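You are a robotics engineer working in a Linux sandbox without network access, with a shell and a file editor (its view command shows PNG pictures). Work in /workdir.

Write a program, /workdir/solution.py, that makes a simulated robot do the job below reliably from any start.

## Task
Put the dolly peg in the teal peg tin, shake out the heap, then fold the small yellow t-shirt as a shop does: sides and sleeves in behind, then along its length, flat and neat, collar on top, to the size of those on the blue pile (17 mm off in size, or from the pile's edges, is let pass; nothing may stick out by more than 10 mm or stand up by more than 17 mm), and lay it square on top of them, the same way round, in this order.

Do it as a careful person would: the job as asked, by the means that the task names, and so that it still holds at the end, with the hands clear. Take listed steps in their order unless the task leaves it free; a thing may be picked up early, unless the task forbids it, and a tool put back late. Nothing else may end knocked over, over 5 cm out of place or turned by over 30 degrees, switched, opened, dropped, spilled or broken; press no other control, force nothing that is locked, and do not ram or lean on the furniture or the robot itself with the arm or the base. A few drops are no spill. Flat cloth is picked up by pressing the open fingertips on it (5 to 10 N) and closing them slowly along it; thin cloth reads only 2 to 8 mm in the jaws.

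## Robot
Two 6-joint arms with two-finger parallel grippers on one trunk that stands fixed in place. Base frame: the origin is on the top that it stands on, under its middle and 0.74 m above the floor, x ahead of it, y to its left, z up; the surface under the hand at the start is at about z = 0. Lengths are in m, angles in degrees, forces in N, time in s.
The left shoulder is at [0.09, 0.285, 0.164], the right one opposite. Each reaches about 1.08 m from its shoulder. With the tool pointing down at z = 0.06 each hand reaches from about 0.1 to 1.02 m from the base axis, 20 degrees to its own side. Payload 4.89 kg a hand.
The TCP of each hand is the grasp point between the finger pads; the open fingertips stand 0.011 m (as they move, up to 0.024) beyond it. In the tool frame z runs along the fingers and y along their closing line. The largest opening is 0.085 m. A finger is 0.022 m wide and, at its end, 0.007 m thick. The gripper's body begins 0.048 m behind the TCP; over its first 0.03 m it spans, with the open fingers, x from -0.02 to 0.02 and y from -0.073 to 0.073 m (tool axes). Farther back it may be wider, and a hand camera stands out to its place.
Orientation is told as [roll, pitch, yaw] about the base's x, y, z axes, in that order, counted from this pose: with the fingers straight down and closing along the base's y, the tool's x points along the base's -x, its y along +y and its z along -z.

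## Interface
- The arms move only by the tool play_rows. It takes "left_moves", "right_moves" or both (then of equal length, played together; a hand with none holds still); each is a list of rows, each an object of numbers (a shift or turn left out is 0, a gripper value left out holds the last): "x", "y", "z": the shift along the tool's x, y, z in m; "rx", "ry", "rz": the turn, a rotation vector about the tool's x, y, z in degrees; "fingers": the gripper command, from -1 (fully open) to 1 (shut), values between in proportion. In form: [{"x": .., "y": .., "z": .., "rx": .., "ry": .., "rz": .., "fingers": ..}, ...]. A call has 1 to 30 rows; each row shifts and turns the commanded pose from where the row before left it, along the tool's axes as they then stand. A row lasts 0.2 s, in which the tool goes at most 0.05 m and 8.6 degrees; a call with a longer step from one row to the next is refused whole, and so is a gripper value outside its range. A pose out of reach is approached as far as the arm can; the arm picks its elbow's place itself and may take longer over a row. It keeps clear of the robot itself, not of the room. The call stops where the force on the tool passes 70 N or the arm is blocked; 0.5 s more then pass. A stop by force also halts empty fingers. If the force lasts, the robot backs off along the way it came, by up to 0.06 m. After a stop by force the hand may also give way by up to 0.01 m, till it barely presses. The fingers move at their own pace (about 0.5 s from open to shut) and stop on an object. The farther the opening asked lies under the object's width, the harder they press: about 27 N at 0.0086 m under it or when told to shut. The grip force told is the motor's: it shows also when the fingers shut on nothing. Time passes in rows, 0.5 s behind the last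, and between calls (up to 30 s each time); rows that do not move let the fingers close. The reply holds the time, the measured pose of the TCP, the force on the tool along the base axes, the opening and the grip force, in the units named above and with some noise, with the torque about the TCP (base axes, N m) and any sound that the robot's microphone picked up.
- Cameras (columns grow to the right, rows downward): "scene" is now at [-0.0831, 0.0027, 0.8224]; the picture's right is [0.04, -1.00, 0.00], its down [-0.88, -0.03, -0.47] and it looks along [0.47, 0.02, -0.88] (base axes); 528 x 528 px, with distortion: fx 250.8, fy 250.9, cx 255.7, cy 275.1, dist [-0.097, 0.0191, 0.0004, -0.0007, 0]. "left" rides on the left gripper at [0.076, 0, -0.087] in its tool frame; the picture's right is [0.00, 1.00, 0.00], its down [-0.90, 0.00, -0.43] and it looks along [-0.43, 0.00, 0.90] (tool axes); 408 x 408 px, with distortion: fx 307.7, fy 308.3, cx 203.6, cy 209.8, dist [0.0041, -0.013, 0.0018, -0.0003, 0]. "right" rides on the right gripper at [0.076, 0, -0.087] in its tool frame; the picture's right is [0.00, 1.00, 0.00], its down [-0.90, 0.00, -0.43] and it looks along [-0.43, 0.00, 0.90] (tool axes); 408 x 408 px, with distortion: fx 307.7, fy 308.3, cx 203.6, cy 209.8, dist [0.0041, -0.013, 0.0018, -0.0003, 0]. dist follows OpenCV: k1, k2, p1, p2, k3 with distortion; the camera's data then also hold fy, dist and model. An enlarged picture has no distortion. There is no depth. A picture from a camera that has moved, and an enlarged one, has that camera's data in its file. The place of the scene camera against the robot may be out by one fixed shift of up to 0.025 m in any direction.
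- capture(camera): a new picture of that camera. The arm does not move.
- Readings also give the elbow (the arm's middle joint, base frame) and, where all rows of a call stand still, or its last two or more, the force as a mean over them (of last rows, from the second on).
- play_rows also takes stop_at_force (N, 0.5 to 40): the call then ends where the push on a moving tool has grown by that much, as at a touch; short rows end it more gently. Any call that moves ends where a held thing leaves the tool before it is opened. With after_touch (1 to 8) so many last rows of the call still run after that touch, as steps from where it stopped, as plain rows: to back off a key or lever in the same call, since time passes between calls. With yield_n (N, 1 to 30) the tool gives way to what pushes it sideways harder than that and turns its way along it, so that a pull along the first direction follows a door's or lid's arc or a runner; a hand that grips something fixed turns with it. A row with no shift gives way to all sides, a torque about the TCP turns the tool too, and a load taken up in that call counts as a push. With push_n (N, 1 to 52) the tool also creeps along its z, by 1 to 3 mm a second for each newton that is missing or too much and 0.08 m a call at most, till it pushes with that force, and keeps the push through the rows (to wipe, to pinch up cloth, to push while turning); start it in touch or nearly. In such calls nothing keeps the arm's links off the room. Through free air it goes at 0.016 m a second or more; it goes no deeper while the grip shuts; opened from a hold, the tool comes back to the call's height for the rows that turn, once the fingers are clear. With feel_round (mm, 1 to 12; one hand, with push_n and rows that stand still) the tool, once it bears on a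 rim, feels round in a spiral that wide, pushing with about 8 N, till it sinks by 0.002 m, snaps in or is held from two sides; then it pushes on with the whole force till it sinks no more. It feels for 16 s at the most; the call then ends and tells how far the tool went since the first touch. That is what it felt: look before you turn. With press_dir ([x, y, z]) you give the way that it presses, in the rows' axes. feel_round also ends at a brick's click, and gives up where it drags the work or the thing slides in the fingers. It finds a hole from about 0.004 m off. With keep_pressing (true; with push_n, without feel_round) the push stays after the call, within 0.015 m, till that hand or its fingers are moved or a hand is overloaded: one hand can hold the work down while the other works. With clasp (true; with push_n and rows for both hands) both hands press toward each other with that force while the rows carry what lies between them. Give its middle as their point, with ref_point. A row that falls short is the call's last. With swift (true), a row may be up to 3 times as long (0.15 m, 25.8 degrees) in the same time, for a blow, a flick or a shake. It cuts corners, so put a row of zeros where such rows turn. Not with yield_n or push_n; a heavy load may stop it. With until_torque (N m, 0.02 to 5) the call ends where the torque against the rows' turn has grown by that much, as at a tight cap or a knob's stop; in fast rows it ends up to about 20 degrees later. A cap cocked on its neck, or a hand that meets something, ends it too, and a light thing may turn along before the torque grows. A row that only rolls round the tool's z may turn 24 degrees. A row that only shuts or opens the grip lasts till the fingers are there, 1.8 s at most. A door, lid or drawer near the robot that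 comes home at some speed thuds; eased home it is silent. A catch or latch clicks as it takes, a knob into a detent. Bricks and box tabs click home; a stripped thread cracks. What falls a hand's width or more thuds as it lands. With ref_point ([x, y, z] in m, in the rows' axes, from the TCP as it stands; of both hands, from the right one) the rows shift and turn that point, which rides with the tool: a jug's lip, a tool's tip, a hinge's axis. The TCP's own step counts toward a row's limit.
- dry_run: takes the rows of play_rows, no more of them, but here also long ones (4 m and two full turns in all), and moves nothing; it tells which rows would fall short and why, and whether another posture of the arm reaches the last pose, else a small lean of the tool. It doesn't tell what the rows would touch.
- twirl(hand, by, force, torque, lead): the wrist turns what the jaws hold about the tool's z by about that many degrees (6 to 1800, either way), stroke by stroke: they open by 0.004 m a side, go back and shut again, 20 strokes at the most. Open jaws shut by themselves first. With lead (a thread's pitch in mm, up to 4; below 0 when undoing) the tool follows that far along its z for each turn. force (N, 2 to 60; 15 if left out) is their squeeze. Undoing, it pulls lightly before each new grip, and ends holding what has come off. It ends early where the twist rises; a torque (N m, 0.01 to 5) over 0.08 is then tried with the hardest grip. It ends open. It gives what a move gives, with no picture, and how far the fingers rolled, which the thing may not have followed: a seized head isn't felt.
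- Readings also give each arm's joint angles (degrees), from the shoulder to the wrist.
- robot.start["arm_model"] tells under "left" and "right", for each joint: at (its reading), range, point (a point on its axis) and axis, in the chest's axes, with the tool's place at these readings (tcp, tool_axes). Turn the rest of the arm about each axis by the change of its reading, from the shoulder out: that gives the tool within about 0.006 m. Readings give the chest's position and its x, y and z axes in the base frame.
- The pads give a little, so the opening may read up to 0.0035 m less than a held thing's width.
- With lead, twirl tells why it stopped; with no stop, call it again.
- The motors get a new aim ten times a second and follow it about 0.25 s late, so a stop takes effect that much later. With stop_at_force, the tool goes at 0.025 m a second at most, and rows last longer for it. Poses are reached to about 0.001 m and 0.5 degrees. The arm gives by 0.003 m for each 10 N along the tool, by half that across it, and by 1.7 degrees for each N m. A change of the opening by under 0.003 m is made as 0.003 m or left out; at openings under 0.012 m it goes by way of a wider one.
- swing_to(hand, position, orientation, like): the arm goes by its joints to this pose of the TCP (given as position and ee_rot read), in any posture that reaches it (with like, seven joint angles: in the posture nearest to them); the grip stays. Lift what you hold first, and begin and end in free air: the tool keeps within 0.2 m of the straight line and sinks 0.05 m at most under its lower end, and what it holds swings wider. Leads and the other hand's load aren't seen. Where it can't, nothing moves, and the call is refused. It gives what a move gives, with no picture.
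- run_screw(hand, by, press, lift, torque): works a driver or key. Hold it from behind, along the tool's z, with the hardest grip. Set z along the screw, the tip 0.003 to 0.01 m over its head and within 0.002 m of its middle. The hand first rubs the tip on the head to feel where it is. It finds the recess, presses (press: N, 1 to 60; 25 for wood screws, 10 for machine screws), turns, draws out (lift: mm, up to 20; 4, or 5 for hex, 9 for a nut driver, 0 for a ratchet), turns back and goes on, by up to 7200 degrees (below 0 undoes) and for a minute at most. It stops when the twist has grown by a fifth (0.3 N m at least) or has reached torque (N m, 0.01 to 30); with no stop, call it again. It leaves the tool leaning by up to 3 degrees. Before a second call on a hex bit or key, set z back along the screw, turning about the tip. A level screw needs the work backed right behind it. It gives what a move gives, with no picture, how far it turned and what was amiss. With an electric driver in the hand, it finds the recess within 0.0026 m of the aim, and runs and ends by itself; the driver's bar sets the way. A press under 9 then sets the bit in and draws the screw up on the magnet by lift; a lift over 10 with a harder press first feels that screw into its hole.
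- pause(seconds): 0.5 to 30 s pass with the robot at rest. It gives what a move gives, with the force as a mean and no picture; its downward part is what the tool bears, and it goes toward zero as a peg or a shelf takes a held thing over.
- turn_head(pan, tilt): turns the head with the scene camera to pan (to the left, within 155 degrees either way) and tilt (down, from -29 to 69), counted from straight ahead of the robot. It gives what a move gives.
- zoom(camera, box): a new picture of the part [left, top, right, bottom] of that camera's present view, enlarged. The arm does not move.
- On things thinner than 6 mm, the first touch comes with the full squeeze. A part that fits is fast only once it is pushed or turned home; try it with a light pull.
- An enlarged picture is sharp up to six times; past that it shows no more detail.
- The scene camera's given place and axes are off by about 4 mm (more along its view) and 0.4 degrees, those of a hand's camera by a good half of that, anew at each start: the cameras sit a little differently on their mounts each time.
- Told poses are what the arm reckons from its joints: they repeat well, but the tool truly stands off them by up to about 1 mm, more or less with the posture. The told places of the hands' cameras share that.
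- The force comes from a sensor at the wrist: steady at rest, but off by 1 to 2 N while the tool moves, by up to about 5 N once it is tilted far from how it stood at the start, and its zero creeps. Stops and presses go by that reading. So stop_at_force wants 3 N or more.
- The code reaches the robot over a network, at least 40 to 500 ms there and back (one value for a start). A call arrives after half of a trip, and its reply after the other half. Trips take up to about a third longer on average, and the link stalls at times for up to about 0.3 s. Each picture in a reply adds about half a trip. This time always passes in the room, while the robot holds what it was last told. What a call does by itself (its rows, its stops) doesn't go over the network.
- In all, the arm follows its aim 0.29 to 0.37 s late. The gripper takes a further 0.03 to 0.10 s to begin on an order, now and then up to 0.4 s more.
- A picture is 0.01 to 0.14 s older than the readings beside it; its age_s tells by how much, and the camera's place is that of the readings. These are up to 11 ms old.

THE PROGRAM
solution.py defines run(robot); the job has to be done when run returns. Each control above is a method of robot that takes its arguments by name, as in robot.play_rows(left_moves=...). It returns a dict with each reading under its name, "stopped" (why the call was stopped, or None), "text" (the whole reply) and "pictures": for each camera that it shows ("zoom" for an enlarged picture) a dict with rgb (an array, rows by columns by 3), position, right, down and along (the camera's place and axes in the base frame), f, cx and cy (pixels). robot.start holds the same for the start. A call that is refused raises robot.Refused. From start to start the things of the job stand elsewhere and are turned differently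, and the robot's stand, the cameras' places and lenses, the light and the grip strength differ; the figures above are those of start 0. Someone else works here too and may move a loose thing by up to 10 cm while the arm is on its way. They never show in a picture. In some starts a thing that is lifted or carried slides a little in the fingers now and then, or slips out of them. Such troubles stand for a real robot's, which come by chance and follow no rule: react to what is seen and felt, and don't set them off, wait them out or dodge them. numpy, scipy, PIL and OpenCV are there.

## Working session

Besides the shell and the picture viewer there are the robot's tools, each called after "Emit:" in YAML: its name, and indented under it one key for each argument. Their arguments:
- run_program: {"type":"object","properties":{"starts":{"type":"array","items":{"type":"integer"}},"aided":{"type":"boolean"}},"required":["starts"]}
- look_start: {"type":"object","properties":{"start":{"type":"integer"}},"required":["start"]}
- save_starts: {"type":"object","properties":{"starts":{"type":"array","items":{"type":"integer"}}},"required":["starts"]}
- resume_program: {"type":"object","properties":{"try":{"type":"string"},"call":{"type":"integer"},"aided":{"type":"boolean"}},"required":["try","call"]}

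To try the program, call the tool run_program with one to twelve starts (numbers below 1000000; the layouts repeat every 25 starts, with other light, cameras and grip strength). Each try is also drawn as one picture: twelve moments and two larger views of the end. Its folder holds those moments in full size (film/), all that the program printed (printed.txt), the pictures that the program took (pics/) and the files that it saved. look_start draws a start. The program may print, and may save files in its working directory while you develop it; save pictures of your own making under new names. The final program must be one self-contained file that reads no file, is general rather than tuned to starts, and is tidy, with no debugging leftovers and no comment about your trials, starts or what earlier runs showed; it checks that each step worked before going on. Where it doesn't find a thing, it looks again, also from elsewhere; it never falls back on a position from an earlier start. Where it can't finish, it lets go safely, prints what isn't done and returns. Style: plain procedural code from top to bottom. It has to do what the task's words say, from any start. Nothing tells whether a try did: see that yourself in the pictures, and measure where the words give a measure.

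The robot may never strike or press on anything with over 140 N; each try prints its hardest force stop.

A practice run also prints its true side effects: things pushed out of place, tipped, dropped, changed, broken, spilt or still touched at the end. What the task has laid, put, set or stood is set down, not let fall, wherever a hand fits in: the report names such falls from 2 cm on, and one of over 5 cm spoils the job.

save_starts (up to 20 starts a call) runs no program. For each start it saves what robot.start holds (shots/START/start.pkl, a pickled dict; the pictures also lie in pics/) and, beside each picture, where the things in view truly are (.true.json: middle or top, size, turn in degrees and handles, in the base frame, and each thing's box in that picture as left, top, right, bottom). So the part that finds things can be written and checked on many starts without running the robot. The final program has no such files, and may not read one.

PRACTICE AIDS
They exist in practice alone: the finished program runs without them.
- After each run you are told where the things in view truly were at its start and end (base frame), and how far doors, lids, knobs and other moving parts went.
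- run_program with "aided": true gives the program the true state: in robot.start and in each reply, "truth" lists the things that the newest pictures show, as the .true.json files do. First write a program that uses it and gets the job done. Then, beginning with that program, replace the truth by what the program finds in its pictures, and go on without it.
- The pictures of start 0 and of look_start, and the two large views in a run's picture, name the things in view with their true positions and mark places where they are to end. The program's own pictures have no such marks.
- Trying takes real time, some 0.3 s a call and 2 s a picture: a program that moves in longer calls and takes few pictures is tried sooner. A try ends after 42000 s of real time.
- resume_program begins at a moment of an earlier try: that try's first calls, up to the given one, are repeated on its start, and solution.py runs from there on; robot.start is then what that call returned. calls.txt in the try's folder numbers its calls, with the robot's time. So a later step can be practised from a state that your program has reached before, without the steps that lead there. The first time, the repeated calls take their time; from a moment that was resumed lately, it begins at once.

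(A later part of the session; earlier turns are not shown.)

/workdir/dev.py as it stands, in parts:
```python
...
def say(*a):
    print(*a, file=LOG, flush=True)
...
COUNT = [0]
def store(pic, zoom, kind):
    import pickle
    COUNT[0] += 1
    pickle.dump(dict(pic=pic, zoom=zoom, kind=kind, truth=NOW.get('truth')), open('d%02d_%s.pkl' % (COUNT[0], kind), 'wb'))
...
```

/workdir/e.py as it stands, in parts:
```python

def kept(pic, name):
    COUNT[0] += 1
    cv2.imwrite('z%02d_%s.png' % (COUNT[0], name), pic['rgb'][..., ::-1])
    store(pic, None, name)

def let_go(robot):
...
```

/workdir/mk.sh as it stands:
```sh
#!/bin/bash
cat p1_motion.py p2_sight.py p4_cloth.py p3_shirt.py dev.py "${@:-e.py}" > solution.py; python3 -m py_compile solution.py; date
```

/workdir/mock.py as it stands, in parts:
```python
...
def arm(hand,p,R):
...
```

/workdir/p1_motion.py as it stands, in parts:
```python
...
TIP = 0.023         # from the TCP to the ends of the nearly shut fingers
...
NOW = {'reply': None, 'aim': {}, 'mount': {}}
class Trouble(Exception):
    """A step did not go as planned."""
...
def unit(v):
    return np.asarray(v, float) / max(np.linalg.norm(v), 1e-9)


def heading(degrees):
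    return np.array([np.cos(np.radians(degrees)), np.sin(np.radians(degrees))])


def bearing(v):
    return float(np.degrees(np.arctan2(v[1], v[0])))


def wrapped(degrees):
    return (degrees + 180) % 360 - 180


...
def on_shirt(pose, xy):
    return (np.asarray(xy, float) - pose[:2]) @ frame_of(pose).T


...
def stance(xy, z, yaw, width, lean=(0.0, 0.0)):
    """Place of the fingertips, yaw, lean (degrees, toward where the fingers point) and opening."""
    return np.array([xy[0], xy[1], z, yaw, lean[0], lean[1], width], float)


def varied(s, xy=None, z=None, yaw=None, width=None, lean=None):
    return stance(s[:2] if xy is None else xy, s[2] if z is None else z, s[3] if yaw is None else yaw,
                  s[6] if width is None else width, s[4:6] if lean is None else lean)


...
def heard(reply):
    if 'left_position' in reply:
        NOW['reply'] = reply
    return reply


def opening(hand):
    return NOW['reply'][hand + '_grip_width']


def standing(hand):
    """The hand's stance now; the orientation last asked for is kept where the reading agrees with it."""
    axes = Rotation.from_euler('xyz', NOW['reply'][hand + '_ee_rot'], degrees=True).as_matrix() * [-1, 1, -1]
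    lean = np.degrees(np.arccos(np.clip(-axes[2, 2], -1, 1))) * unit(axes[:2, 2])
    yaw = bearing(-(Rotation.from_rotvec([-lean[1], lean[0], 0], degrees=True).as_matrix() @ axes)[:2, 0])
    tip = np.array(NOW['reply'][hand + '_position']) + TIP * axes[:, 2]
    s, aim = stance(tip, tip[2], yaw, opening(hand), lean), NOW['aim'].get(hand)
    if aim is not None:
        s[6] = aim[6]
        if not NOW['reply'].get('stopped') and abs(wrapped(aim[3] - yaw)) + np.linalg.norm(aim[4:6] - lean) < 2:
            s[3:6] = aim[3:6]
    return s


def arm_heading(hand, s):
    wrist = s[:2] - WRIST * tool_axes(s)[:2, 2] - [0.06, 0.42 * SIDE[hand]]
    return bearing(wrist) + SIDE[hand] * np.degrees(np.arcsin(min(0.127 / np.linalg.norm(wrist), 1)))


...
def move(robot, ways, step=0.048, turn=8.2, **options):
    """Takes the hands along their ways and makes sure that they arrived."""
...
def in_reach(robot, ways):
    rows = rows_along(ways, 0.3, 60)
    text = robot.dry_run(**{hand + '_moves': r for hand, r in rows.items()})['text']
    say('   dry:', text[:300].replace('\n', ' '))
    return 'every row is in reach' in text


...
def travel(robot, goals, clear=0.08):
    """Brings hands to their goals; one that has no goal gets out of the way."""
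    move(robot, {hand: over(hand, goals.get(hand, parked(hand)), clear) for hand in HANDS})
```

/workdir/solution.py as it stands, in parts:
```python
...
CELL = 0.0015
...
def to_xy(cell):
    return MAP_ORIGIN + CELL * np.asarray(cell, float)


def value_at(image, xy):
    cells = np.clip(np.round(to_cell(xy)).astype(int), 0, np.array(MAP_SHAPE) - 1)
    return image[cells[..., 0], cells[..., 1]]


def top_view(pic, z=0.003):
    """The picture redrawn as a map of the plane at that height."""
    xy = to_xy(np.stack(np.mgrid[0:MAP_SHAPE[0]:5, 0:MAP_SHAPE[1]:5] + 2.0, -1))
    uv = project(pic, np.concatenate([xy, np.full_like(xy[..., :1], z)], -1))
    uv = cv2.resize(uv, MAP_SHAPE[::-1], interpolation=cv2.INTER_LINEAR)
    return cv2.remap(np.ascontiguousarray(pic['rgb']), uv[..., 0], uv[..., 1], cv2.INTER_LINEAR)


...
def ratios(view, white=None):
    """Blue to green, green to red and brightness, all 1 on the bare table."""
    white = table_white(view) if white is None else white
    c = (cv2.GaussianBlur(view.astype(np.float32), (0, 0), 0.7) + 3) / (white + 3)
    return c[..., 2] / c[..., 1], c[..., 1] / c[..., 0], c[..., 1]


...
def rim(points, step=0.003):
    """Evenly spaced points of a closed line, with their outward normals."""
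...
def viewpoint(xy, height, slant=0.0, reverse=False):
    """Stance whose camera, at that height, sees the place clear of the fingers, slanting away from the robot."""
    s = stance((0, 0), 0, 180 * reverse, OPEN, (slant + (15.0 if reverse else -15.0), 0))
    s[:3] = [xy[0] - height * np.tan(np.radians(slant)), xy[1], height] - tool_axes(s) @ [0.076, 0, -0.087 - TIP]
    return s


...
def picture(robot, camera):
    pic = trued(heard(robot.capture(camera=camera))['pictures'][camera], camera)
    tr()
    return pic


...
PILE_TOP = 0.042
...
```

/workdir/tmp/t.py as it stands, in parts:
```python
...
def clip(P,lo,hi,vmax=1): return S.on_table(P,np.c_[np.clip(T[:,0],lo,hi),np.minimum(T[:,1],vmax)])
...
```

View /workdir/tmp/a.png

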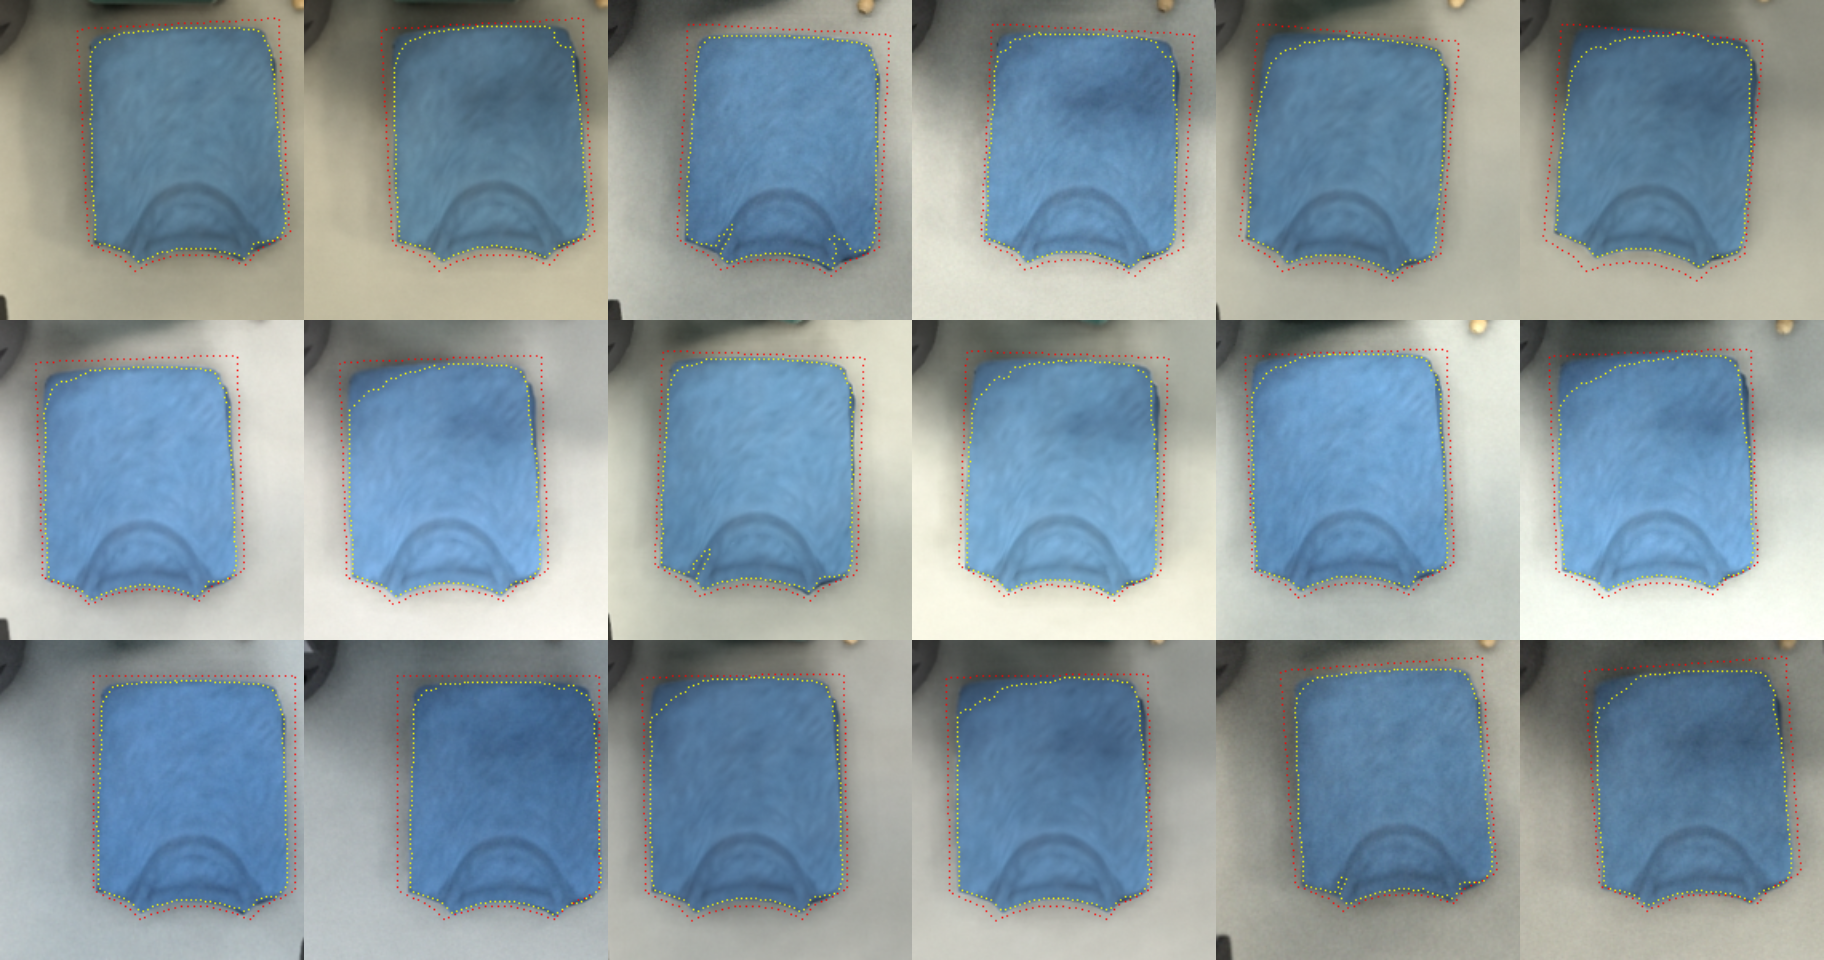

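```bash
cd /workdir && cat > p5_peg.py <<'EOF'


# ---------------------------------------------------------------- the peg

PEG_LENGTH, PEG_WIDTH = 0.099, 0.016
TIN_LENGTH, TIN_WIDTH, TIN_HEIGHT = 0.135, 0.075, 0.04
NEAR_VIEWS = (((0.06, -0.16), 0.4, -10), ((0.08, -0.2), 0.45, -25), ((0.1, -0.05), 0.45, -25), ((0.2, -0.2), 0.55, 0))


def patches(mask, least):
    """Middle, direction, length, width and area of each patch of the mask."""
    labels, _ = ndimage.label(mask)
    found = []
    for label in 1 + np.nonzero(np.bincount(labels.ravel())[1:] * CELL ** 2 > least)[0]:
        points = to_xy(np.argwhere(labels == label))
        middle, size, angle = cv2.minAreaRect(points.astype(np.float32))
        angle += 90 * (size[1] > size[0])
        found.append((np.array(middle), angle % 180, max(size) + CELL, min(size) + CELL, len(points) * CELL ** 2))
    return found


def wood_mask(pic, z, white):
    bg, gr, light = ratios(top_view(pic, z), white)
    wood = (bg < 0.87) & (bg > 0.5) & (gr < 0.95) & (light > 0.4)
    return ndimage.binary_closing(ndimage.binary_opening(wood), iterations=2)


def teal_mask(pic, white):
    bg, gr, light = ratios(top_view(pic, 0.7 * TIN_HEIGHT), white)
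    return ndimage.binary_opening((gr > 1.4) & (bg < 1.12) & (bg > 0.75) & (light > 0.05), iterations=2)


def find_peg(pic, white=None):
    """Middle and direction of the peg, on the table or on the pile."""
    bg, gr, _ = ratios(top_view(pic, PILE_TOP), white)
    blue = (bg > 1.17) & (gr > 1.2)
    for z in (PEG_WIDTH / 2, PILE_TOP + PEG_WIDTH / 2):
        for middle, angle, length, width, size in patches(wood_mask(pic, z, white), 0.0007):
            on_pile = value_at(blue, middle + np.outer([-0.018, 0.018], heading(angle + 90))).all()
            if size > 0.6 * length * width and abs(length - PEG_LENGTH) < 0.018 and abs(width - PEG_WIDTH) < 0.008 and on_pile == (z > PILE_TOP):
                return np.r_[middle, z], angle
    return None


def find_tin(pic):
    teal = ndimage.binary_closing(teal_mask(pic, None), iterations=3)
    found = [(middle, angle) for middle, angle, length, width, _ in patches(teal, 0.004)
             if abs(length - TIN_LENGTH) < 0.025 and abs(width - TIN_WIDTH) < 0.025]
    return found[0] if found else None


def within(tin, mask, margin):
    """For each cell of the mask, whether it lies within the tin's rim."""
    uv = np.abs(on_shirt(np.r_[tin], to_xy(np.argwhere(mask))))
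    return (uv < np.array([TIN_WIDTH, TIN_LENGTH]) / 2 + margin).all(1)


def peg_in_tin(pic, tin):
    bg, gr, light = ratios(top_view(pic, 0.012))
    wood = ndimage.binary_opening((bg < 0.87) & (gr < 1.1) & (light > 0.15))
    say('   in tin', within(tin, wood, -0.002).sum() * CELL ** 2)
    return within(tin, wood, -0.002).sum() * CELL ** 2 > 0.0004


def look_for_tin(robot):
    for view in NEAR_VIEWS:
        travel(robot, {'right': viewpoint(*view)})
        pic = picture(robot, 'right')
        kept(pic, 'near')
        tin = find_tin(pic)
        if tin:
            yield pic, tin


def peg_stances(peg, tin):
    """Ways to hold the peg and to have it level in the tin; the hand leans along the peg, away from the mast and its own arm."""
    along = peg[1] if heading(peg[1]) @ [1, -0.3] > 0 else peg[1] + 180
    for pitch, offset in ((22, 0.016), (32, 0.022), (10, 0.016)):
        for roll in (0, 10, -10):
            for direction in (along, along + 180):
                for rest, tip in ((tin[1], 0), (tin[1], 10), (tin[1], 18), (tin[1] + 180, 0)):
                    grip = leaning(peg[0][:2] + offset * heading(direction), peg[0][2] - 0.002, direction, pitch, roll, 0.036)
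                    yield grip, (rest - tin[1], offset, pitch, tip)


def leaning(xy, z, yaw, pitch, roll, width):
    """Stance whose tool is pitched about its closing line and then rolled about the level line through the jaws."""
    axes = (Rotation.from_euler('ZXY', [yaw, roll, pitch], degrees=True)).as_matrix() * [-1, 1, -1]
    return stance_of(np.r_[xy, z], axes, width)


def in_tin(tin, turn, offset, pitch, roll):
    return leaning(tin[0] + offset * heading(tin[1] + turn), 0.0105, tin[1] + turn, pitch, roll, 0)


def raised(s, by):
    return varied(s, z=s[2] + by)


def take_peg(robot, peg, tin, white):
    """Grips the peg, if it still lies there when the hand is over it; gives the way that it can go into the tin."""
    for grip, hold in peg_stances(peg, tin):
        rest = in_tin(tin, *hold)
        if in_reach(robot, {'right': [raised(grip, 0.1), grip, raised(grip, 0.055), raised(rest, 0.05), rest]}):
            break
    else:
        raise Trouble('the hand cannot reach the peg and the tin')
    say('hold', grip.round(3), hold)
    travel(robot, {'right': raised(grip, 0.1)})
    pic = picture(robot, 'right')
    kept(pic, 'hover')
    seen = find_peg(pic)
    say('hover', peg, seen)
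    if not seen or np.linalg.norm(seen[0] - peg[0]) > 0.012 or abs(wrapped(2 * (seen[1] - peg[1]))) > 16:
        raise Trouble('the peg has been moved')
    grip[:3] += seen[0] - peg[0]
    move(robot, {'right': [raised(grip, 0.025)]})
    move(robot, {'right': [grip]}, stop_at_force=6)
    if standing('right')[2] > grip[2] + 0.006:
        raise Trouble('something is in the way of the fingers')
    move(robot, {'right': [varied(standing('right'), width=0)]})
    move(robot, {'right': [varied(raised(grip, 0.055), width=0)]}, step=0.02)
    check_peg()
    return hold


def check_peg():
    if not 0.006 < opening('right') < PEG_WIDTH + 0.005:
        raise Trouble('the peg is not in the fingers')


def lower_into_tin(robot, tin, hold):
    """Sets the held peg down on the tin's floor, if the tin still stands there."""
    rest = in_tin(tin, *hold)
    move(robot, {'right': [raised(standing('right'), 0), raised(rest, 0.05)]})
    check_peg()
    pic = picture(robot, 'right')
    kept(pic, 'overtin')
    inside = within(tin, teal_mask(pic, None), 0.012)
    say('over tin', len(inside) * CELL ** 2, inside.mean())
    move(robot, {'right': [rest]}, stop_at_force=3)
    if standing('right')[2] > rest[2] + 0.012:
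        move(robot, {'right': [raised(rest, 0.05)]})
        return False
    free = varied(standing('right'), width=0.028)
    move(robot, {'right': [free, free, raised(free, 0.08)]}, step=0.025)
    return True


def put_peg_away(robot):
    for attempt in range(6):
        for pic, tin in look_for_tin(robot):
            if peg_in_tin(pic, tin):
                return
            peg = find_peg(pic)
            if peg:
                break
        else:
            raise Trouble('the peg or its tin is nowhere to be seen')
        try:
            hold = take_peg(robot, peg, tin, None)
            lower_into_tin(robot, tin, hold)
        except Trouble as e:
            say('TROUBLE', e)
    raise Trouble('the peg is not in the tin')
EOF
python3 - <<'EOF'
import re
s=open('/workdir/p1_motion.py').read()
old=s[s.index("def standing(hand):"):s.index("def arm_heading")]
new='''def stance_of(tip, axes, width):
    lean = np.degrees(np.arccos(np.clip(-axes[2, 2], -1, 1))) * unit(axes[:2, 2])
    yaw = bearing(-(Rotation.from_rotvec([-lean[1], lean[0], 0], degrees=True).as_matrix() @ axes)[:2, 0])
    return stance(tip, tip[2], yaw, width, lean)


def standing(hand):
    """The hand's stance now; the orientation last asked for is kept where the reading agrees with it."""
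    axes = Rotation.from_euler('xyz', NOW['reply'][hand + '_ee_rot'], degrees=True).as_matrix() * [-1, 1, -1]
    s, aim = stance_of(NOW['reply'][hand + '_position'] + TIP * axes[:, 2], axes, opening(hand)), NOW['aim'].get(hand)
    if aim is not None:
        s[6] = aim[6]
        if not NOW['reply'].get('stopped') and abs(wrapped(aim[3] - s[3])) + np.linalg.norm(aim[4:6] - s[4:6]) < 2:
            s[3:6] = aim[3:6]
    return s


'''
open('/workdir/p1_motion.py','w').write(s.replace(old,new))
d=open('/workdir/dev.py').read()
if 'def kept' not in d:
    d+='''def kept(pic, name):
    COUNT[0] += 1
    cv2.imwrite('z%02d_%s.png' % (COUNT[0], name), pic['rgb'][..., ::-1])
    store(pic, None, name)
'''
open('/workdir/dev.py','w').write(d)
EOF
sed -i 's/p3_shirt.py dev.py/p3_shirt.py p5_peg.py dev.py/' mk.sh
cat > pegrun.py <<'EOF'


def run(robot):
    heard(robot.start)
    try:
        put_peg_away(robot)
    except (Trouble, robot.Refused) as e:
        say('FAILED', e); print('FAILED', str(e)[:100])
    except Exception:
        say(traceback.format_exc()); print('CRASH')
EOF
./mk.sh pegrun.py; python3 - <<'EOF'
import os; os.chdir('/tmp')
exec(open('/workdir/solution.py').read())
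print(leaning((0,0),0,0,22,0,0), leaning((0,0),0,90,22,10,0))
EOF
cat mock.py | head -60; cat tmp/t.py
```

```text
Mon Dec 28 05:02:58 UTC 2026
[  0.   0.   0.  -0. -22.  -0.   0.] [  0.           0.           0.          91.94856464  -9.50170551
 -22.10756408   0.        ]
"""Kinematics-only stand-in: checks reach and row limits, draws scripted top views."""
import numpy as np, cv2, pickle, sys
from scipy.spatial.transform import Rotation as Rot
R0=np.diag([-1.,1,-1])
def arm(hand,p,R):
    s=1 if hand=='left' else -1
    W=p-0.242*R[:,2]-np.array([0.06,0.42*s,0.164])
    rho=np.hypot(W[0],W[1])
    if rho<0.135: return None
    a=np.arctan2(W[1],W[0])+s*np.arcsin(0.127/rho)
    u=np.array([np.cos(a),np.sin(a),0]); n=np.array([-u[1],u[0],0])
    ax=np.cross(R[:,2],n); ax/=np.linalg.norm(ax)
    P=W-0.1*ax
    return np.hypot(P@u,P[2]), np.degrees(a)
class Mock:
    class Refused(Exception): pass
    def __init__(s,k,maps):
        s.start=pickle.load(open(f'shots/{k}/start.pkl','rb'))
        import json
        s.truth=json.load(open(f'shots/{k}/pics/000_scene.true.json'))['things']; s.start['truth']=s.truth
        s.p={h:np.array(s.start[h+'_position']) for h in ('left','right')}
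        s.R={h:R0.copy() for h in s.p}; s.w={h:0.085 for h in s.p}; s.t=0; s.maps=maps; s.i=0; s.bad=0
    def reply(s,**kw):
        r=dict(stopped=None,text='',time_s=s.t,pictures={},truth=s.truth)
        for h in s.p:
            r[h+'_position']=[round(float(v),4) for v in s.p[h]]; r[h+'_ee_rot']=list(map(float,Rot.from_matrix(s.R[h]@R0).as_euler('xyz',degrees=True)))
            r[h+'_grip_width']=max(s.w[h],0.003); r[h+'_ft_force']=[0,0,0]; r[h+'_finger_force']=25.
        r.update(kw); return r
    def play_rows(s,left_moves=None,right_moves=None,**kw):
        rows={h:v for h,v in (('left',left_moves),('right',right_moves)) if v}
        n={len(v) for v in rows.values()}; assert len(n)==1 and max(n)<=30,n
        k=3 if kw.get('swift') else 1; opened=False; worst={}
        for i in range(max(n)):
            for h,v in rows.items():
                r=v[i]; assert all(type(x) in (float,int) for x in r.values()),r
                d=np.array([r.get(c,0) for c in 'xyz']); w=np.array([r.get('r'+c,0) for c in 'xyz'])
                assert np.linalg.norm(d)<=0.05*k+1e-9 and np.linalg.norm(w)<=(24 if abs(w[0])+abs(w[1])<1e-9 else 8.6*k)+1e-9,r
                s.p[h]=s.p[h]+s.R[h]@d; s.R[h]=s.R[h]@Rot.from_rotvec(w,degrees=True).as_matrix()
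                if 'fingers' in r:
                    new=(1-r['fingers'])/2*0.085; opened|=s.w[h]<0.002 and new>0.01; s.w[h]=new
                a=arm(h,s.p[h],s.R[h])
                if a is None or a[0]>0.81 or a[0]<0.13: worst[h]=('REACH',h,s.p[h].round(3),a)
                elif abs((np.degrees(np.arctan2(-s.R[h][1,0],-s.R[h][0,0]))-a[1]+180)%360-180)>165 and s.R[h][2,2]<-0.6: worst[h+'j']=('J6',h,s.p[h].round(3),a)
            Wl,Wr=(s.p[h]-0.242*s.R[h][:,2] for h in ('left','right'))
            if (Wl-Wr)[1]<0.1 and np.linalg.norm((Wl-Wr)[:2])<0.22 or (Wl-Wr)[1]<-0.1: worst['x']=('ARMS',s.p['left'].round(2),s.p['right'].round(2))
        for v in worst.values(): print('!!',round(s.t,1),*v); s.bad+=1
        s.t+=0.2*max(n)+0.8; s.i+=opened
        return s.reply()
    def dry_run(s,**kw): return dict(text='every row is in reach',stopped=None,pictures={})
    def pause(s,seconds): s.t+=seconds; return s.reply()
    def turn_head(s,**kw): return s.reply()
    def cam(s,c):
        if c=='scene': return dict(s.start['pictures']['scene'])
        R=s.R[c]
        return dict(position=s.p[c]+R@[0.076,0,-0.087],right=R@[0,1,0],down=R@[-0.9025,0,-0.4307],along=R@[-0.4307,0,0.9025],f=307.7,cx=203.6,cy=209.8)
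    def draw(s,p,n=408):
        v,u=np.mgrid[0:n,0:n]; d=p['along']+((u-p['cx'])/p['f'])[...,None]*p['right']+((v-p['cy'])/p['f'])[...,None]*p['down']
        X=p['position']+d*(-p['position'][2]/np.minimum(d[...,2],-1e-3))[...,None]
        m=s.maps[min(s.i,len(s.maps)-1)]
        p['rgb']=cv2.remap(m,((X[...,1]+0.75)/0.0015).astype('f4'),((X[...,0]+0.12)/0.0015).astype('f4'),1); return p
import sys,os; sys.path.insert(0,'/workdir'); os.chdir('/workdir')
from mock import *
import solution as S
os.chdir('tmp')
def scene(poly):
    m=poly_map(poly); m[566:]=40
    cv2.fillPoly(m,[((np.array([(0.11,-0.3),(0.34,-0.3),(0.34,-0.1),(0.11,-0.1)])-[-0.12,-0.75])/0.0015)[:,::-1].astype(np.int32)],(90,130,190))
    cv2.fillPoly(m,[((np.array([(0.35,0.28),(0.6,0.28),(0.6,0.5),(0.35,0.5)])-[-0.12,-0.75])/0.0015)[:,::-1].astype(np.int32)],(150,125,90))
    return m
T=S.SHIRT[0]; P=np.array([0.41,0.2,110])
def clip(P,lo,hi,vmax=1): return S.on_table(P,np.c_[np.clip(T[:,0],lo,hi),np.minimum(T[:,1],vmax)])
def after(name,f):
    g=getattr(S,name)
    def h(robot,*a):
        r=g(robot,*a); robot.maps=[f(r,a)]; return r
    setattr(S,name,h)
if hasattr(S,'job'):
    after('hoist',lambda r,a:scene([(0.5,-0.27),(0.45,0.0),(0.6,0.02)]))
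    after('spread_by_corners',lambda r,a:saved('../runs/010_start2/v03_c.png'))
    after('lay_open',lambda r,a:scene(clip(r[0],*sorted((r[1]*.153,-r[1])))))
    after('fold_first_side',lambda r,a:scene(S.on_table(r[0],S.FOLDED_ONCE[r[1]][0])))
    after('fold_second_side',lambda r,a:scene(S.on_table(a[0],S.STRIP[0])))
    after('fold_hem_up',lambda r,a:scene(S.on_table(a[0],S.PACKET[0])))
    S.front_shows=lambda *a: True
os.chdir('..')
for k in map(int,sys.argv[1:]):
    S.NOW['aim']={}
    M=Mock(k,[scene([(0.5,-0.27),(0.45,0.0),(0.6,0.02)])]); os.chdir('tmp'); S.run(M); os.chdir('..'); print(k,M.t,M.bad)
```

Emit:
run_program:
  starts: [0,2,4,5,8,10,13,15,17,19,21,23]
  aided: true

```text
start 0: the program ran to its end; ended at 41 s after 444 calls; force stops 0; side effects: none; picture: runs/023_start0/film.png
truly, at the start (base frame, m): dolly peg middle [0.024, -0.074, 0.008], turned 3.0 degrees; tin top [0.031, -0.22, 0.004], turned -91.0 degrees; small yellow t-shirt middle [0.165, 0.209, 0.033], its own corners (two of the hem, then the upper outer ends) [[0.097, 0.209, 0.001], [0.156, 0.211, 0.001], [0.199, 0.11, 0.001], [0.11, 0.287, 0.001]], the middle of its top edge [0.254, 0.203, 0.008], 19% lying open; ironing basket middle [0.435, 0.408, 0.023], turned -1.0 degrees; folded blue t-shirt middle [0.211, -0.188, 0.031], turned -87.0 degrees; folded blue t-shirt middle [0.222, -0.183, 0.01], turned -90.0 degrees
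truly, at the end (base frame, m): dolly peg middle [0.024, -0.074, 0.008], turned 3.0 degrees; tin top [0.031, -0.22, 0.004], turned -91.0 degrees; small yellow t-shirt middle [0.165, 0.209, 0.033], its own corners (two of the hem, then the upper outer ends) [[0.097, 0.209, 0.001], [0.156, 0.211, 0.001], [0.199, 0.11, 0.001], [0.11, 0.287, 0.001]], the middle of its top edge [0.254, 0.203, 0.008], 19% lying open; folded blue t-shirt middle [0.211, -0.188, 0.031], turned -87.0 degrees; ironing basket middle [0.435, 0.408, 0.023], turned -1.0 degrees; folded blue t-shirt middle [0.222, -0.183, 0.01], turned -90.0 degrees; teal peg tin middle [0.031, -0.22, 0.02], turned -91.0 degrees
FAILED the peg is not in the tin

start 2: the program ran to its end; ended at 34 s after 25 calls; force stops 0; side effects: none; picture: runs/023_start2/film.png
truly, at the start (base frame, m): dolly peg middle [0.031, -0.093, 0.008], turned -26.0 degrees; tin top [0.007, -0.216, 0.004], turned -88.0 degrees; small yellow t-shirt middle [0.155, 0.191, 0.033], its own corners (two of the hem, then the upper outer ends) [[0.223, 0.191, 0.001], [0.164, 0.189, 0.001], [0.121, 0.29, 0.001], [0.21, 0.113, 0.001]], the middle of its top edge [0.066, 0.197, 0.008], 19% lying open; ironing basket middle [0.484, 0.385, 0.023], turned -13.0 degrees; folded blue t-shirt middle [0.216, -0.197, 0.031], turned -93.0 degrees; folded blue t-shirt middle [0.226, -0.196, 0.01], turned -95.0 degrees
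truly, at the end (base frame, m): dolly peg middle [-0.015, -0.146, 0.008], turned 4.0 degrees; tin top [0.01, -0.259, 0.004], turned -71.0 degrees; small yellow t-shirt middle [0.155, 0.191, 0.033], its own corners (two of the hem, then the upper outer ends) [[0.223, 0.191, 0.001], [0.164, 0.189, 0.001], [0.121, 0.29, 0.001], [0.21, 0.113, 0.001]], the middle of its top edge [0.066, 0.197, 0.008], 19% lying open; ironing basket middle [0.484, 0.385, 0.023], turned -13.0 degrees; folded blue t-shirt middle [0.216, -0.197, 0.031], turned -93.0 degrees; folded blue t-shirt middle [0.226, -0.196, 0.01], turned -95.0 degrees
FAILED the peg or its tin is nowhere to be seen

start 4: the program ran to its end; ended at 25 s after 31 calls; force stops 0; side effects: none; picture: runs/023_start4/film.png
truly, at the start (base frame, m): dolly peg middle [0.031, -0.103, 0.008], turned -40.0 degrees; tin top [0.012, -0.235, 0.004], turned -90.0 degrees; small yellow t-shirt middle [0.165, 0.209, 0.033], its own corners (two of the hem, then the upper outer ends) [[0.097, 0.209, 0.001], [0.156, 0.211, 0.001], [0.199, 0.11, 0.001], [0.11, 0.287, 0.001]], the middle of its top edge [0.254, 0.203, 0.008], 19% lying open; ironing basket middle [0.464, 0.404, 0.023], turned 2.0 degrees
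truly, at the end (base frame, m): dolly peg middle [0.012, -0.239, 0.012], turned 90.0 degrees; tin top [0.012, -0.235, 0.004], turned -90.0 degrees; small yellow t-shirt middle [0.165, 0.209, 0.033], its own corners (two of the hem, then the upper outer ends) [[0.097, 0.209, 0.001], [0.156, 0.211, 0.001], [0.199, 0.11, 0.001], [0.11, 0.287, 0.001]], the middle of its top edge [0.254, 0.203, 0.008], 19% lying open; folded blue t-shirt middle [0.219, -0.237, 0.031], turned -95.0 degrees; ironing basket middle [0.464, 0.404, 0.023], turned 2.0 degrees; folded blue t-shirt middle [0.229, -0.239, 0.01], turned -97.0 degrees; teal peg tin middle [0.012, -0.235, 0.02], turned -90.0 degrees

start 5: the program ran to its end; ended at 23 s after 15 calls; force stops 0; side effects: none; picture: runs/023_start5/film.png
truly, at the start (base frame, m): dolly peg middle [0.01, -0.095, 0.008], turned -20.0 degrees; tin top [0.003, -0.218, 0.004], turned -98.0 degrees; small yellow t-shirt middle [0.165, 0.209, 0.033], its own corners (two of the hem, then the upper outer ends) [[0.097, 0.209, 0.001], [0.156, 0.211, 0.001], [0.199, 0.11, 0.001], [0.11, 0.287, 0.001]], the middle of its top edge [0.254, 0.203, 0.008], 19% lying open; ironing basket middle [0.537, 0.415, 0.023], turned 10.0 degrees; folded blue t-shirt middle [0.225, -0.229, 0.031], turned -88.0 degrees; folded blue t-shirt middle [0.235, -0.225, 0.01], turned -91.0 degrees
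truly, at the end (base frame, m): dolly peg middle [0.005, -0.224, 0.012], turned 82.0 degrees; tin top [0.003, -0.218, 0.004], turned -98.0 degrees; small yellow t-shirt middle [0.165, 0.209, 0.033], its own corners (two of the hem, then the upper outer ends) [[0.097, 0.209, 0.001], [0.156, 0.211, 0.001], [0.199, 0.11, 0.001], [0.11, 0.287, 0.001]], the middle of its top edge [0.254, 0.203, 0.008], 19% lying open; folded blue t-shirt middle [0.225, -0.229, 0.031], turned -88.0 degrees; folded blue t-shirt middle [0.235, -0.225, 0.01], turned -91.0 degrees; ironing basket middle [0.537, 0.415, 0.023], turned 10.0 degrees; teal peg tin middle [0.003, -0.218, 0.02], turned -98.0 degrees

start 8: the program ran to its end; ended at 23 s after 15 calls; force stops 0; side effects: none; picture: runs/023_start8/film.png
truly, at the start (base frame, m): dolly peg middle [0.016, -0.097, 0.008], turned -32.0 degrees; tin top [0.015, -0.228, 0.004], turned -108.0 degrees; small yellow t-shirt middle [0.155, 0.191, 0.033], its own corners (two of the hem, then the upper outer ends) [[0.223, 0.191, 0.001], [0.164, 0.189, 0.001], [0.121, 0.29, 0.001], [0.21, 0.113, 0.001]], the middle of its top edge [0.066, 0.197, 0.008], 19% lying open; ironing basket middle [0.474, 0.381, 0.023], turned -13.0 degrees; folded blue t-shirt middle [0.221, -0.219, 0.031], turned -92.0 degrees; folded blue t-shirt middle [0.232, -0.218, 0.01], turned -94.0 degrees
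truly, at the end (base frame, m): dolly peg middle [0.013, -0.231, 0.012], turned 72.0 degrees; tin top [0.015, -0.228, 0.004], turned -108.0 degrees; small yellow t-shirt middle [0.155, 0.191, 0.033], its own corners (two of the hem, then the upper outer ends) [[0.223, 0.191, 0.001], [0.164, 0.189, 0.001], [0.121, 0.29, 0.001], [0.21, 0.113, 0.001]], the middle of its top edge [0.066, 0.197, 0.008], 19% lying open; folded blue t-shirt middle [0.221, -0.219, 0.031], turned -92.0 degrees; ironing basket middle [0.474, 0.381, 0.023], turned -13.0 degrees; folded blue t-shirt middle [0.232, -0.218, 0.01], turned -94.0 degrees; teal peg tin middle [0.015, -0.228, 0.02], turned -108.0 degrees

start 10: the program ran to its end; ended at 24 s after 15 calls; force stops 0; side effects: none; picture: runs/023_start10/film.png
truly, at the start (base frame, m): dolly peg middle [0.035, -0.089, 0.008], turned -26.0 degrees; tin top [0.027, -0.243, 0.004], turned -89.0 degrees; small yellow t-shirt middle [0.155, 0.191, 0.033], its own corners (two of the hem, then the upper outer ends) [[0.223, 0.191, 0.001], [0.164, 0.189, 0.001], [0.121, 0.29, 0.001], [0.21, 0.113, 0.001]], the middle of its top edge [0.066, 0.197, 0.008], 19% lying open; ironing basket middle [0.488, 0.42, 0.023], turned 2.0 degrees; folded blue t-shirt middle [0.219, -0.235, 0.031], turned -88.0 degrees; folded blue t-shirt middle [0.229, -0.231, 0.01], turned -91.0 degrees
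truly, at the end (base frame, m): dolly peg middle [0.023, -0.248, 0.012], turned 92.0 degrees; tin top [0.027, -0.244, 0.004], turned -89.0 degrees; small yellow t-shirt middle [0.155, 0.191, 0.033], its own corners (two of the hem, then the upper outer ends) [[0.223, 0.191, 0.001], [0.164, 0.189, 0.001], [0.121, 0.29, 0.001], [0.21, 0.113, 0.001]], the middle of its top edge [0.066, 0.197, 0.008], 19% lying open; folded blue t-shirt middle [0.219, -0.235, 0.031], turned -88.0 degrees; ironing basket middle [0.488, 0.42, 0.023], turned 2.0 degrees; folded blue t-shirt middle [0.229, -0.231, 0.01], turned -91.0 degrees; teal peg tin middle [0.027, -0.244, 0.02], turned -89.0 degrees

start 13: the program ran to its end; ended at 26 s after 15 calls; force stops 0; side effects: none; picture: runs/023_start13/film.png
truly, at the start (base frame, m): dolly peg middle [0.016, -0.105, 0.008], turned -27.0 degrees; tin top [0.005, -0.233, 0.004], turned -85.0 degrees; small yellow t-shirt middle [0.155, 0.191, 0.033], its own corners (two of the hem, then the upper outer ends) [[0.223, 0.191, 0.001], [0.164, 0.189, 0.001], [0.121, 0.29, 0.001], [0.21, 0.113, 0.001]], the middle of its top edge [0.066, 0.197, 0.008], 19% lying open; ironing basket middle [0.459, 0.384, 0.023], turned -34.0 degrees
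truly, at the end (base frame, m): dolly peg middle [0.005, -0.238, 0.012], turned 95.0 degrees; tin top [0.005, -0.233, 0.004], turned -85.0 degrees; small yellow t-shirt middle [0.155, 0.191, 0.033], its own corners (two of the hem, then the upper outer ends) [[0.223, 0.191, 0.001], [0.164, 0.189, 0.001], [0.121, 0.29, 0.001], [0.21, 0.113, 0.001]], the middle of its top edge [0.066, 0.197, 0.008], 19% lying open; folded blue t-shirt middle [0.222, -0.178, 0.031], turned -90.0 degrees; ironing basket middle [0.459, 0.384, 0.023], turned -34.0 degrees; folded blue t-shirt middle [0.232, -0.175, 0.01], turned -93.0 degrees; teal peg tin middle [0.005, -0.233, 0.02], turned -85.0 degrees

start 15: the program ran to its end; ended at 22 s after 15 calls; force stops 0; side effects: none; picture: runs/023_start15/film.png
truly, at the start (base frame, m): dolly peg middle [0.024, -0.11, 0.008], turned -22.0 degrees; tin top [0.021, -0.227, 0.004], turned -99.0 degrees; small yellow t-shirt middle [0.155, 0.191, 0.033], its own corners (two of the hem, then the upper outer ends) [[0.223, 0.191, 0.001], [0.164, 0.189, 0.001], [0.121, 0.29, 0.001], [0.21, 0.113, 0.001]], the middle of its top edge [0.066, 0.197, 0.008], 19% lying open; ironing basket middle [0.525, 0.413, 0.023], turned 0.0 degrees; folded blue t-shirt middle [0.222, -0.232, 0.031], turned -89.0 degrees; folded blue t-shirt middle [0.232, -0.228, 0.01], turned -92.0 degrees
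truly, at the end (base frame, m): dolly peg middle [0.018, -0.231, 0.012], turned 80.0 degrees; tin top [0.021, -0.227, 0.004], turned -99.0 degrees; small yellow t-shirt middle [0.155, 0.191, 0.033], its own corners (two of the hem, then the upper outer ends) [[0.223, 0.191, 0.001], [0.164, 0.189, 0.001], [0.121, 0.29, 0.001], [0.21, 0.113, 0.001]], the middle of its top edge [0.066, 0.197, 0.008], 19% lying open; folded blue t-shirt middle [0.222, -0.232, 0.031], turned -89.0 degrees; ironing basket middle [0.525, 0.413, 0.023], turned 0.0 degrees; folded blue t-shirt middle [0.232, -0.228, 0.01], turned -92.0 degrees; teal peg tin middle [0.021, -0.227, 0.02], turned -99.0 degrees

start 17: the program ran to its end; ended at 25 s after 15 calls; force stops 0; side effects: none; picture: runs/023_start17/film.png
truly, at the start (base frame, m): dolly peg middle [0.023, -0.085, 0.008], turned -23.0 degrees; tin top [0.015, -0.209, 0.004], turned -90.0 degrees; small yellow t-shirt middle [0.155, 0.191, 0.033], its own corners (two of the hem, then the upper outer ends) [[0.223, 0.191, 0.001], [0.164, 0.189, 0.001], [0.121, 0.29, 0.001], [0.21, 0.113, 0.001]], the middle of its top edge [0.066, 0.197, 0.008], 19% lying open; ironing basket middle [0.48, 0.371, 0.023], turned -14.0 degrees
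truly, at the end (base frame, m): dolly peg middle [0.012, -0.21, 0.012], turned 90.0 degrees; tin top [0.015, -0.209, 0.004], turned -90.0 degrees; small yellow t-shirt middle [0.155, 0.191, 0.033], its own corners (two of the hem, then the upper outer ends) [[0.223, 0.191, 0.001], [0.164, 0.189, 0.001], [0.121, 0.29, 0.001], [0.21, 0.113, 0.001]], the middle of its top edge [0.066, 0.197, 0.008], 19% lying open; folded blue t-shirt middle [0.211, -0.198, 0.031], turned -86.0 degrees; folded blue t-shirt middle [0.223, -0.192, 0.01], turned -89.0 degrees; ironing basket middle [0.48, 0.371, 0.023], turned -14.0 degrees; teal peg tin middle [0.015, -0.209, 0.02], turned -90.0 degrees

start 19: the program ran to its end; ended at 24 s after 15 calls; force stops 0; side effects: none; picture: runs/023_start19/film.png
truly, at the start (base frame, m): dolly peg middle [0.025, -0.089, 0.008], turned -4.0 degrees; tin top [0.023, -0.229, 0.004], turned -85.0 degrees; small yellow t-shirt middle [0.165, 0.209, 0.033], its own corners (two of the hem, then the upper outer ends) [[0.097, 0.209, 0.001], [0.156, 0.211, 0.001], [0.199, 0.11, 0.001], [0.11, 0.287, 0.001]], the middle of its top edge [0.254, 0.203, 0.008], 19% lying open; ironing basket middle [0.456, 0.385, 0.023], turned -1.0 degrees
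truly, at the end (base frame, m): dolly peg middle [0.02, -0.158, 0.048], turned 93.0 degrees; tin top [0.023, -0.229, 0.004], turned -85.0 degrees; small yellow t-shirt middle [0.165, 0.209, 0.033], its own corners (two of the hem, then the upper outer ends) [[0.097, 0.209, 0.001], [0.156, 0.211, 0.001], [0.199, 0.11, 0.001], [0.11, 0.287, 0.001]], the middle of its top edge [0.254, 0.203, 0.008], 19% lying open; folded blue t-shirt middle [0.223, -0.245, 0.031], turned -91.0 degrees; ironing basket middle [0.456, 0.385, 0.023], turned -1.0 degrees; folded blue t-shirt middle [0.233, -0.242, 0.01], turned -93.0 degrees; teal peg tin middle [0.023, -0.229, 0.02], turned -85.0 degrees

start 21: the program ran to its end; ended at 24 s after 15 calls; force stops 0; side effects: none; picture: runs/023_start21/film.png
truly, at the start (base frame, m): dolly peg middle [0.014, -0.107, 0.008], turned 0.0 degrees; tin top [0.008, -0.238, 0.004], turned -99.0 degrees; small yellow t-shirt middle [0.165, 0.209, 0.033], its own corners (two of the hem, then the upper outer ends) [[0.097, 0.209, 0.001], [0.156, 0.211, 0.001], [0.199, 0.11, 0.001], [0.11, 0.287, 0.001]], the middle of its top edge [0.254, 0.203, 0.008], 19% lying open; ironing basket middle [0.505, 0.38, 0.023], turned 15.0 degrees; folded blue t-shirt middle [0.216, -0.201, 0.031], turned -90.0 degrees; folded blue t-shirt middle [0.226, -0.198, 0.01], turned -93.0 degrees
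truly, at the end (base frame, m): dolly peg middle [0.008, -0.244, 0.012], turned 81.0 degrees; tin top [0.008, -0.238, 0.004], turned -99.0 degrees; small yellow t-shirt middle [0.165, 0.209, 0.033], its own corners (two of the hem, then the upper outer ends) [[0.097, 0.209, 0.001], [0.156, 0.211, 0.001], [0.199, 0.11, 0.001], [0.11, 0.287, 0.001]], the middle of its top edge [0.254, 0.203, 0.008], 19% lying open; folded blue t-shirt middle [0.216, -0.201, 0.031], turned -90.0 degrees; folded blue t-shirt middle [0.226, -0.198, 0.01], turned -93.0 degrees; ironing basket middle [0.505, 0.38, 0.023], turned 15.0 degrees; teal peg tin middle [0.008, -0.238, 0.02], turned -99.0 degrees

start 23: the program ran to its end; ended at 24 s after 15 calls; force stops 0; side effects: none; picture: runs/023_start23/film.png
truly, at the start (base frame, m): dolly peg middle [0.012, -0.092, 0.008], turned -21.0 degrees; tin top [0.024, -0.239, 0.004], turned -100.0 degrees; small yellow t-shirt middle [0.165, 0.209, 0.033], its own corners (two of the hem, then the upper outer ends) [[0.097, 0.209, 0.001], [0.156, 0.211, 0.001], [0.199, 0.11, 0.001], [0.11, 0.287, 0.001]], the middle of its top edge [0.254, 0.203, 0.008], 19% lying open; ironing basket middle [0.492, 0.384, 0.023], turned 6.0 degrees
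truly, at the end (base frame, m): dolly peg middle [0.024, -0.248, 0.012], turned 80.0 degrees; tin top [0.024, -0.239, 0.004], turned -100.0 degrees; small yellow t-shirt middle [0.165, 0.209, 0.033], its own corners (two of the hem, then the upper outer ends) [[0.097, 0.209, 0.001], [0.156, 0.211, 0.001], [0.199, 0.11, 0.001], [0.11, 0.287, 0.001]], the middle of its top edge [0.254, 0.203, 0.008], 19% lying open; folded blue t-shirt middle [0.214, -0.208, 0.031], turned -92.0 degrees; ironing basket middle [0.492, 0.384, 0.023], turned 6.0 degrees; folded blue t-shirt middle [0.224, -0.207, 0.01], turned -94.0 degrees; teal peg tin middle [0.024, -0.239, 0.02], turned -100.0 degrees
```

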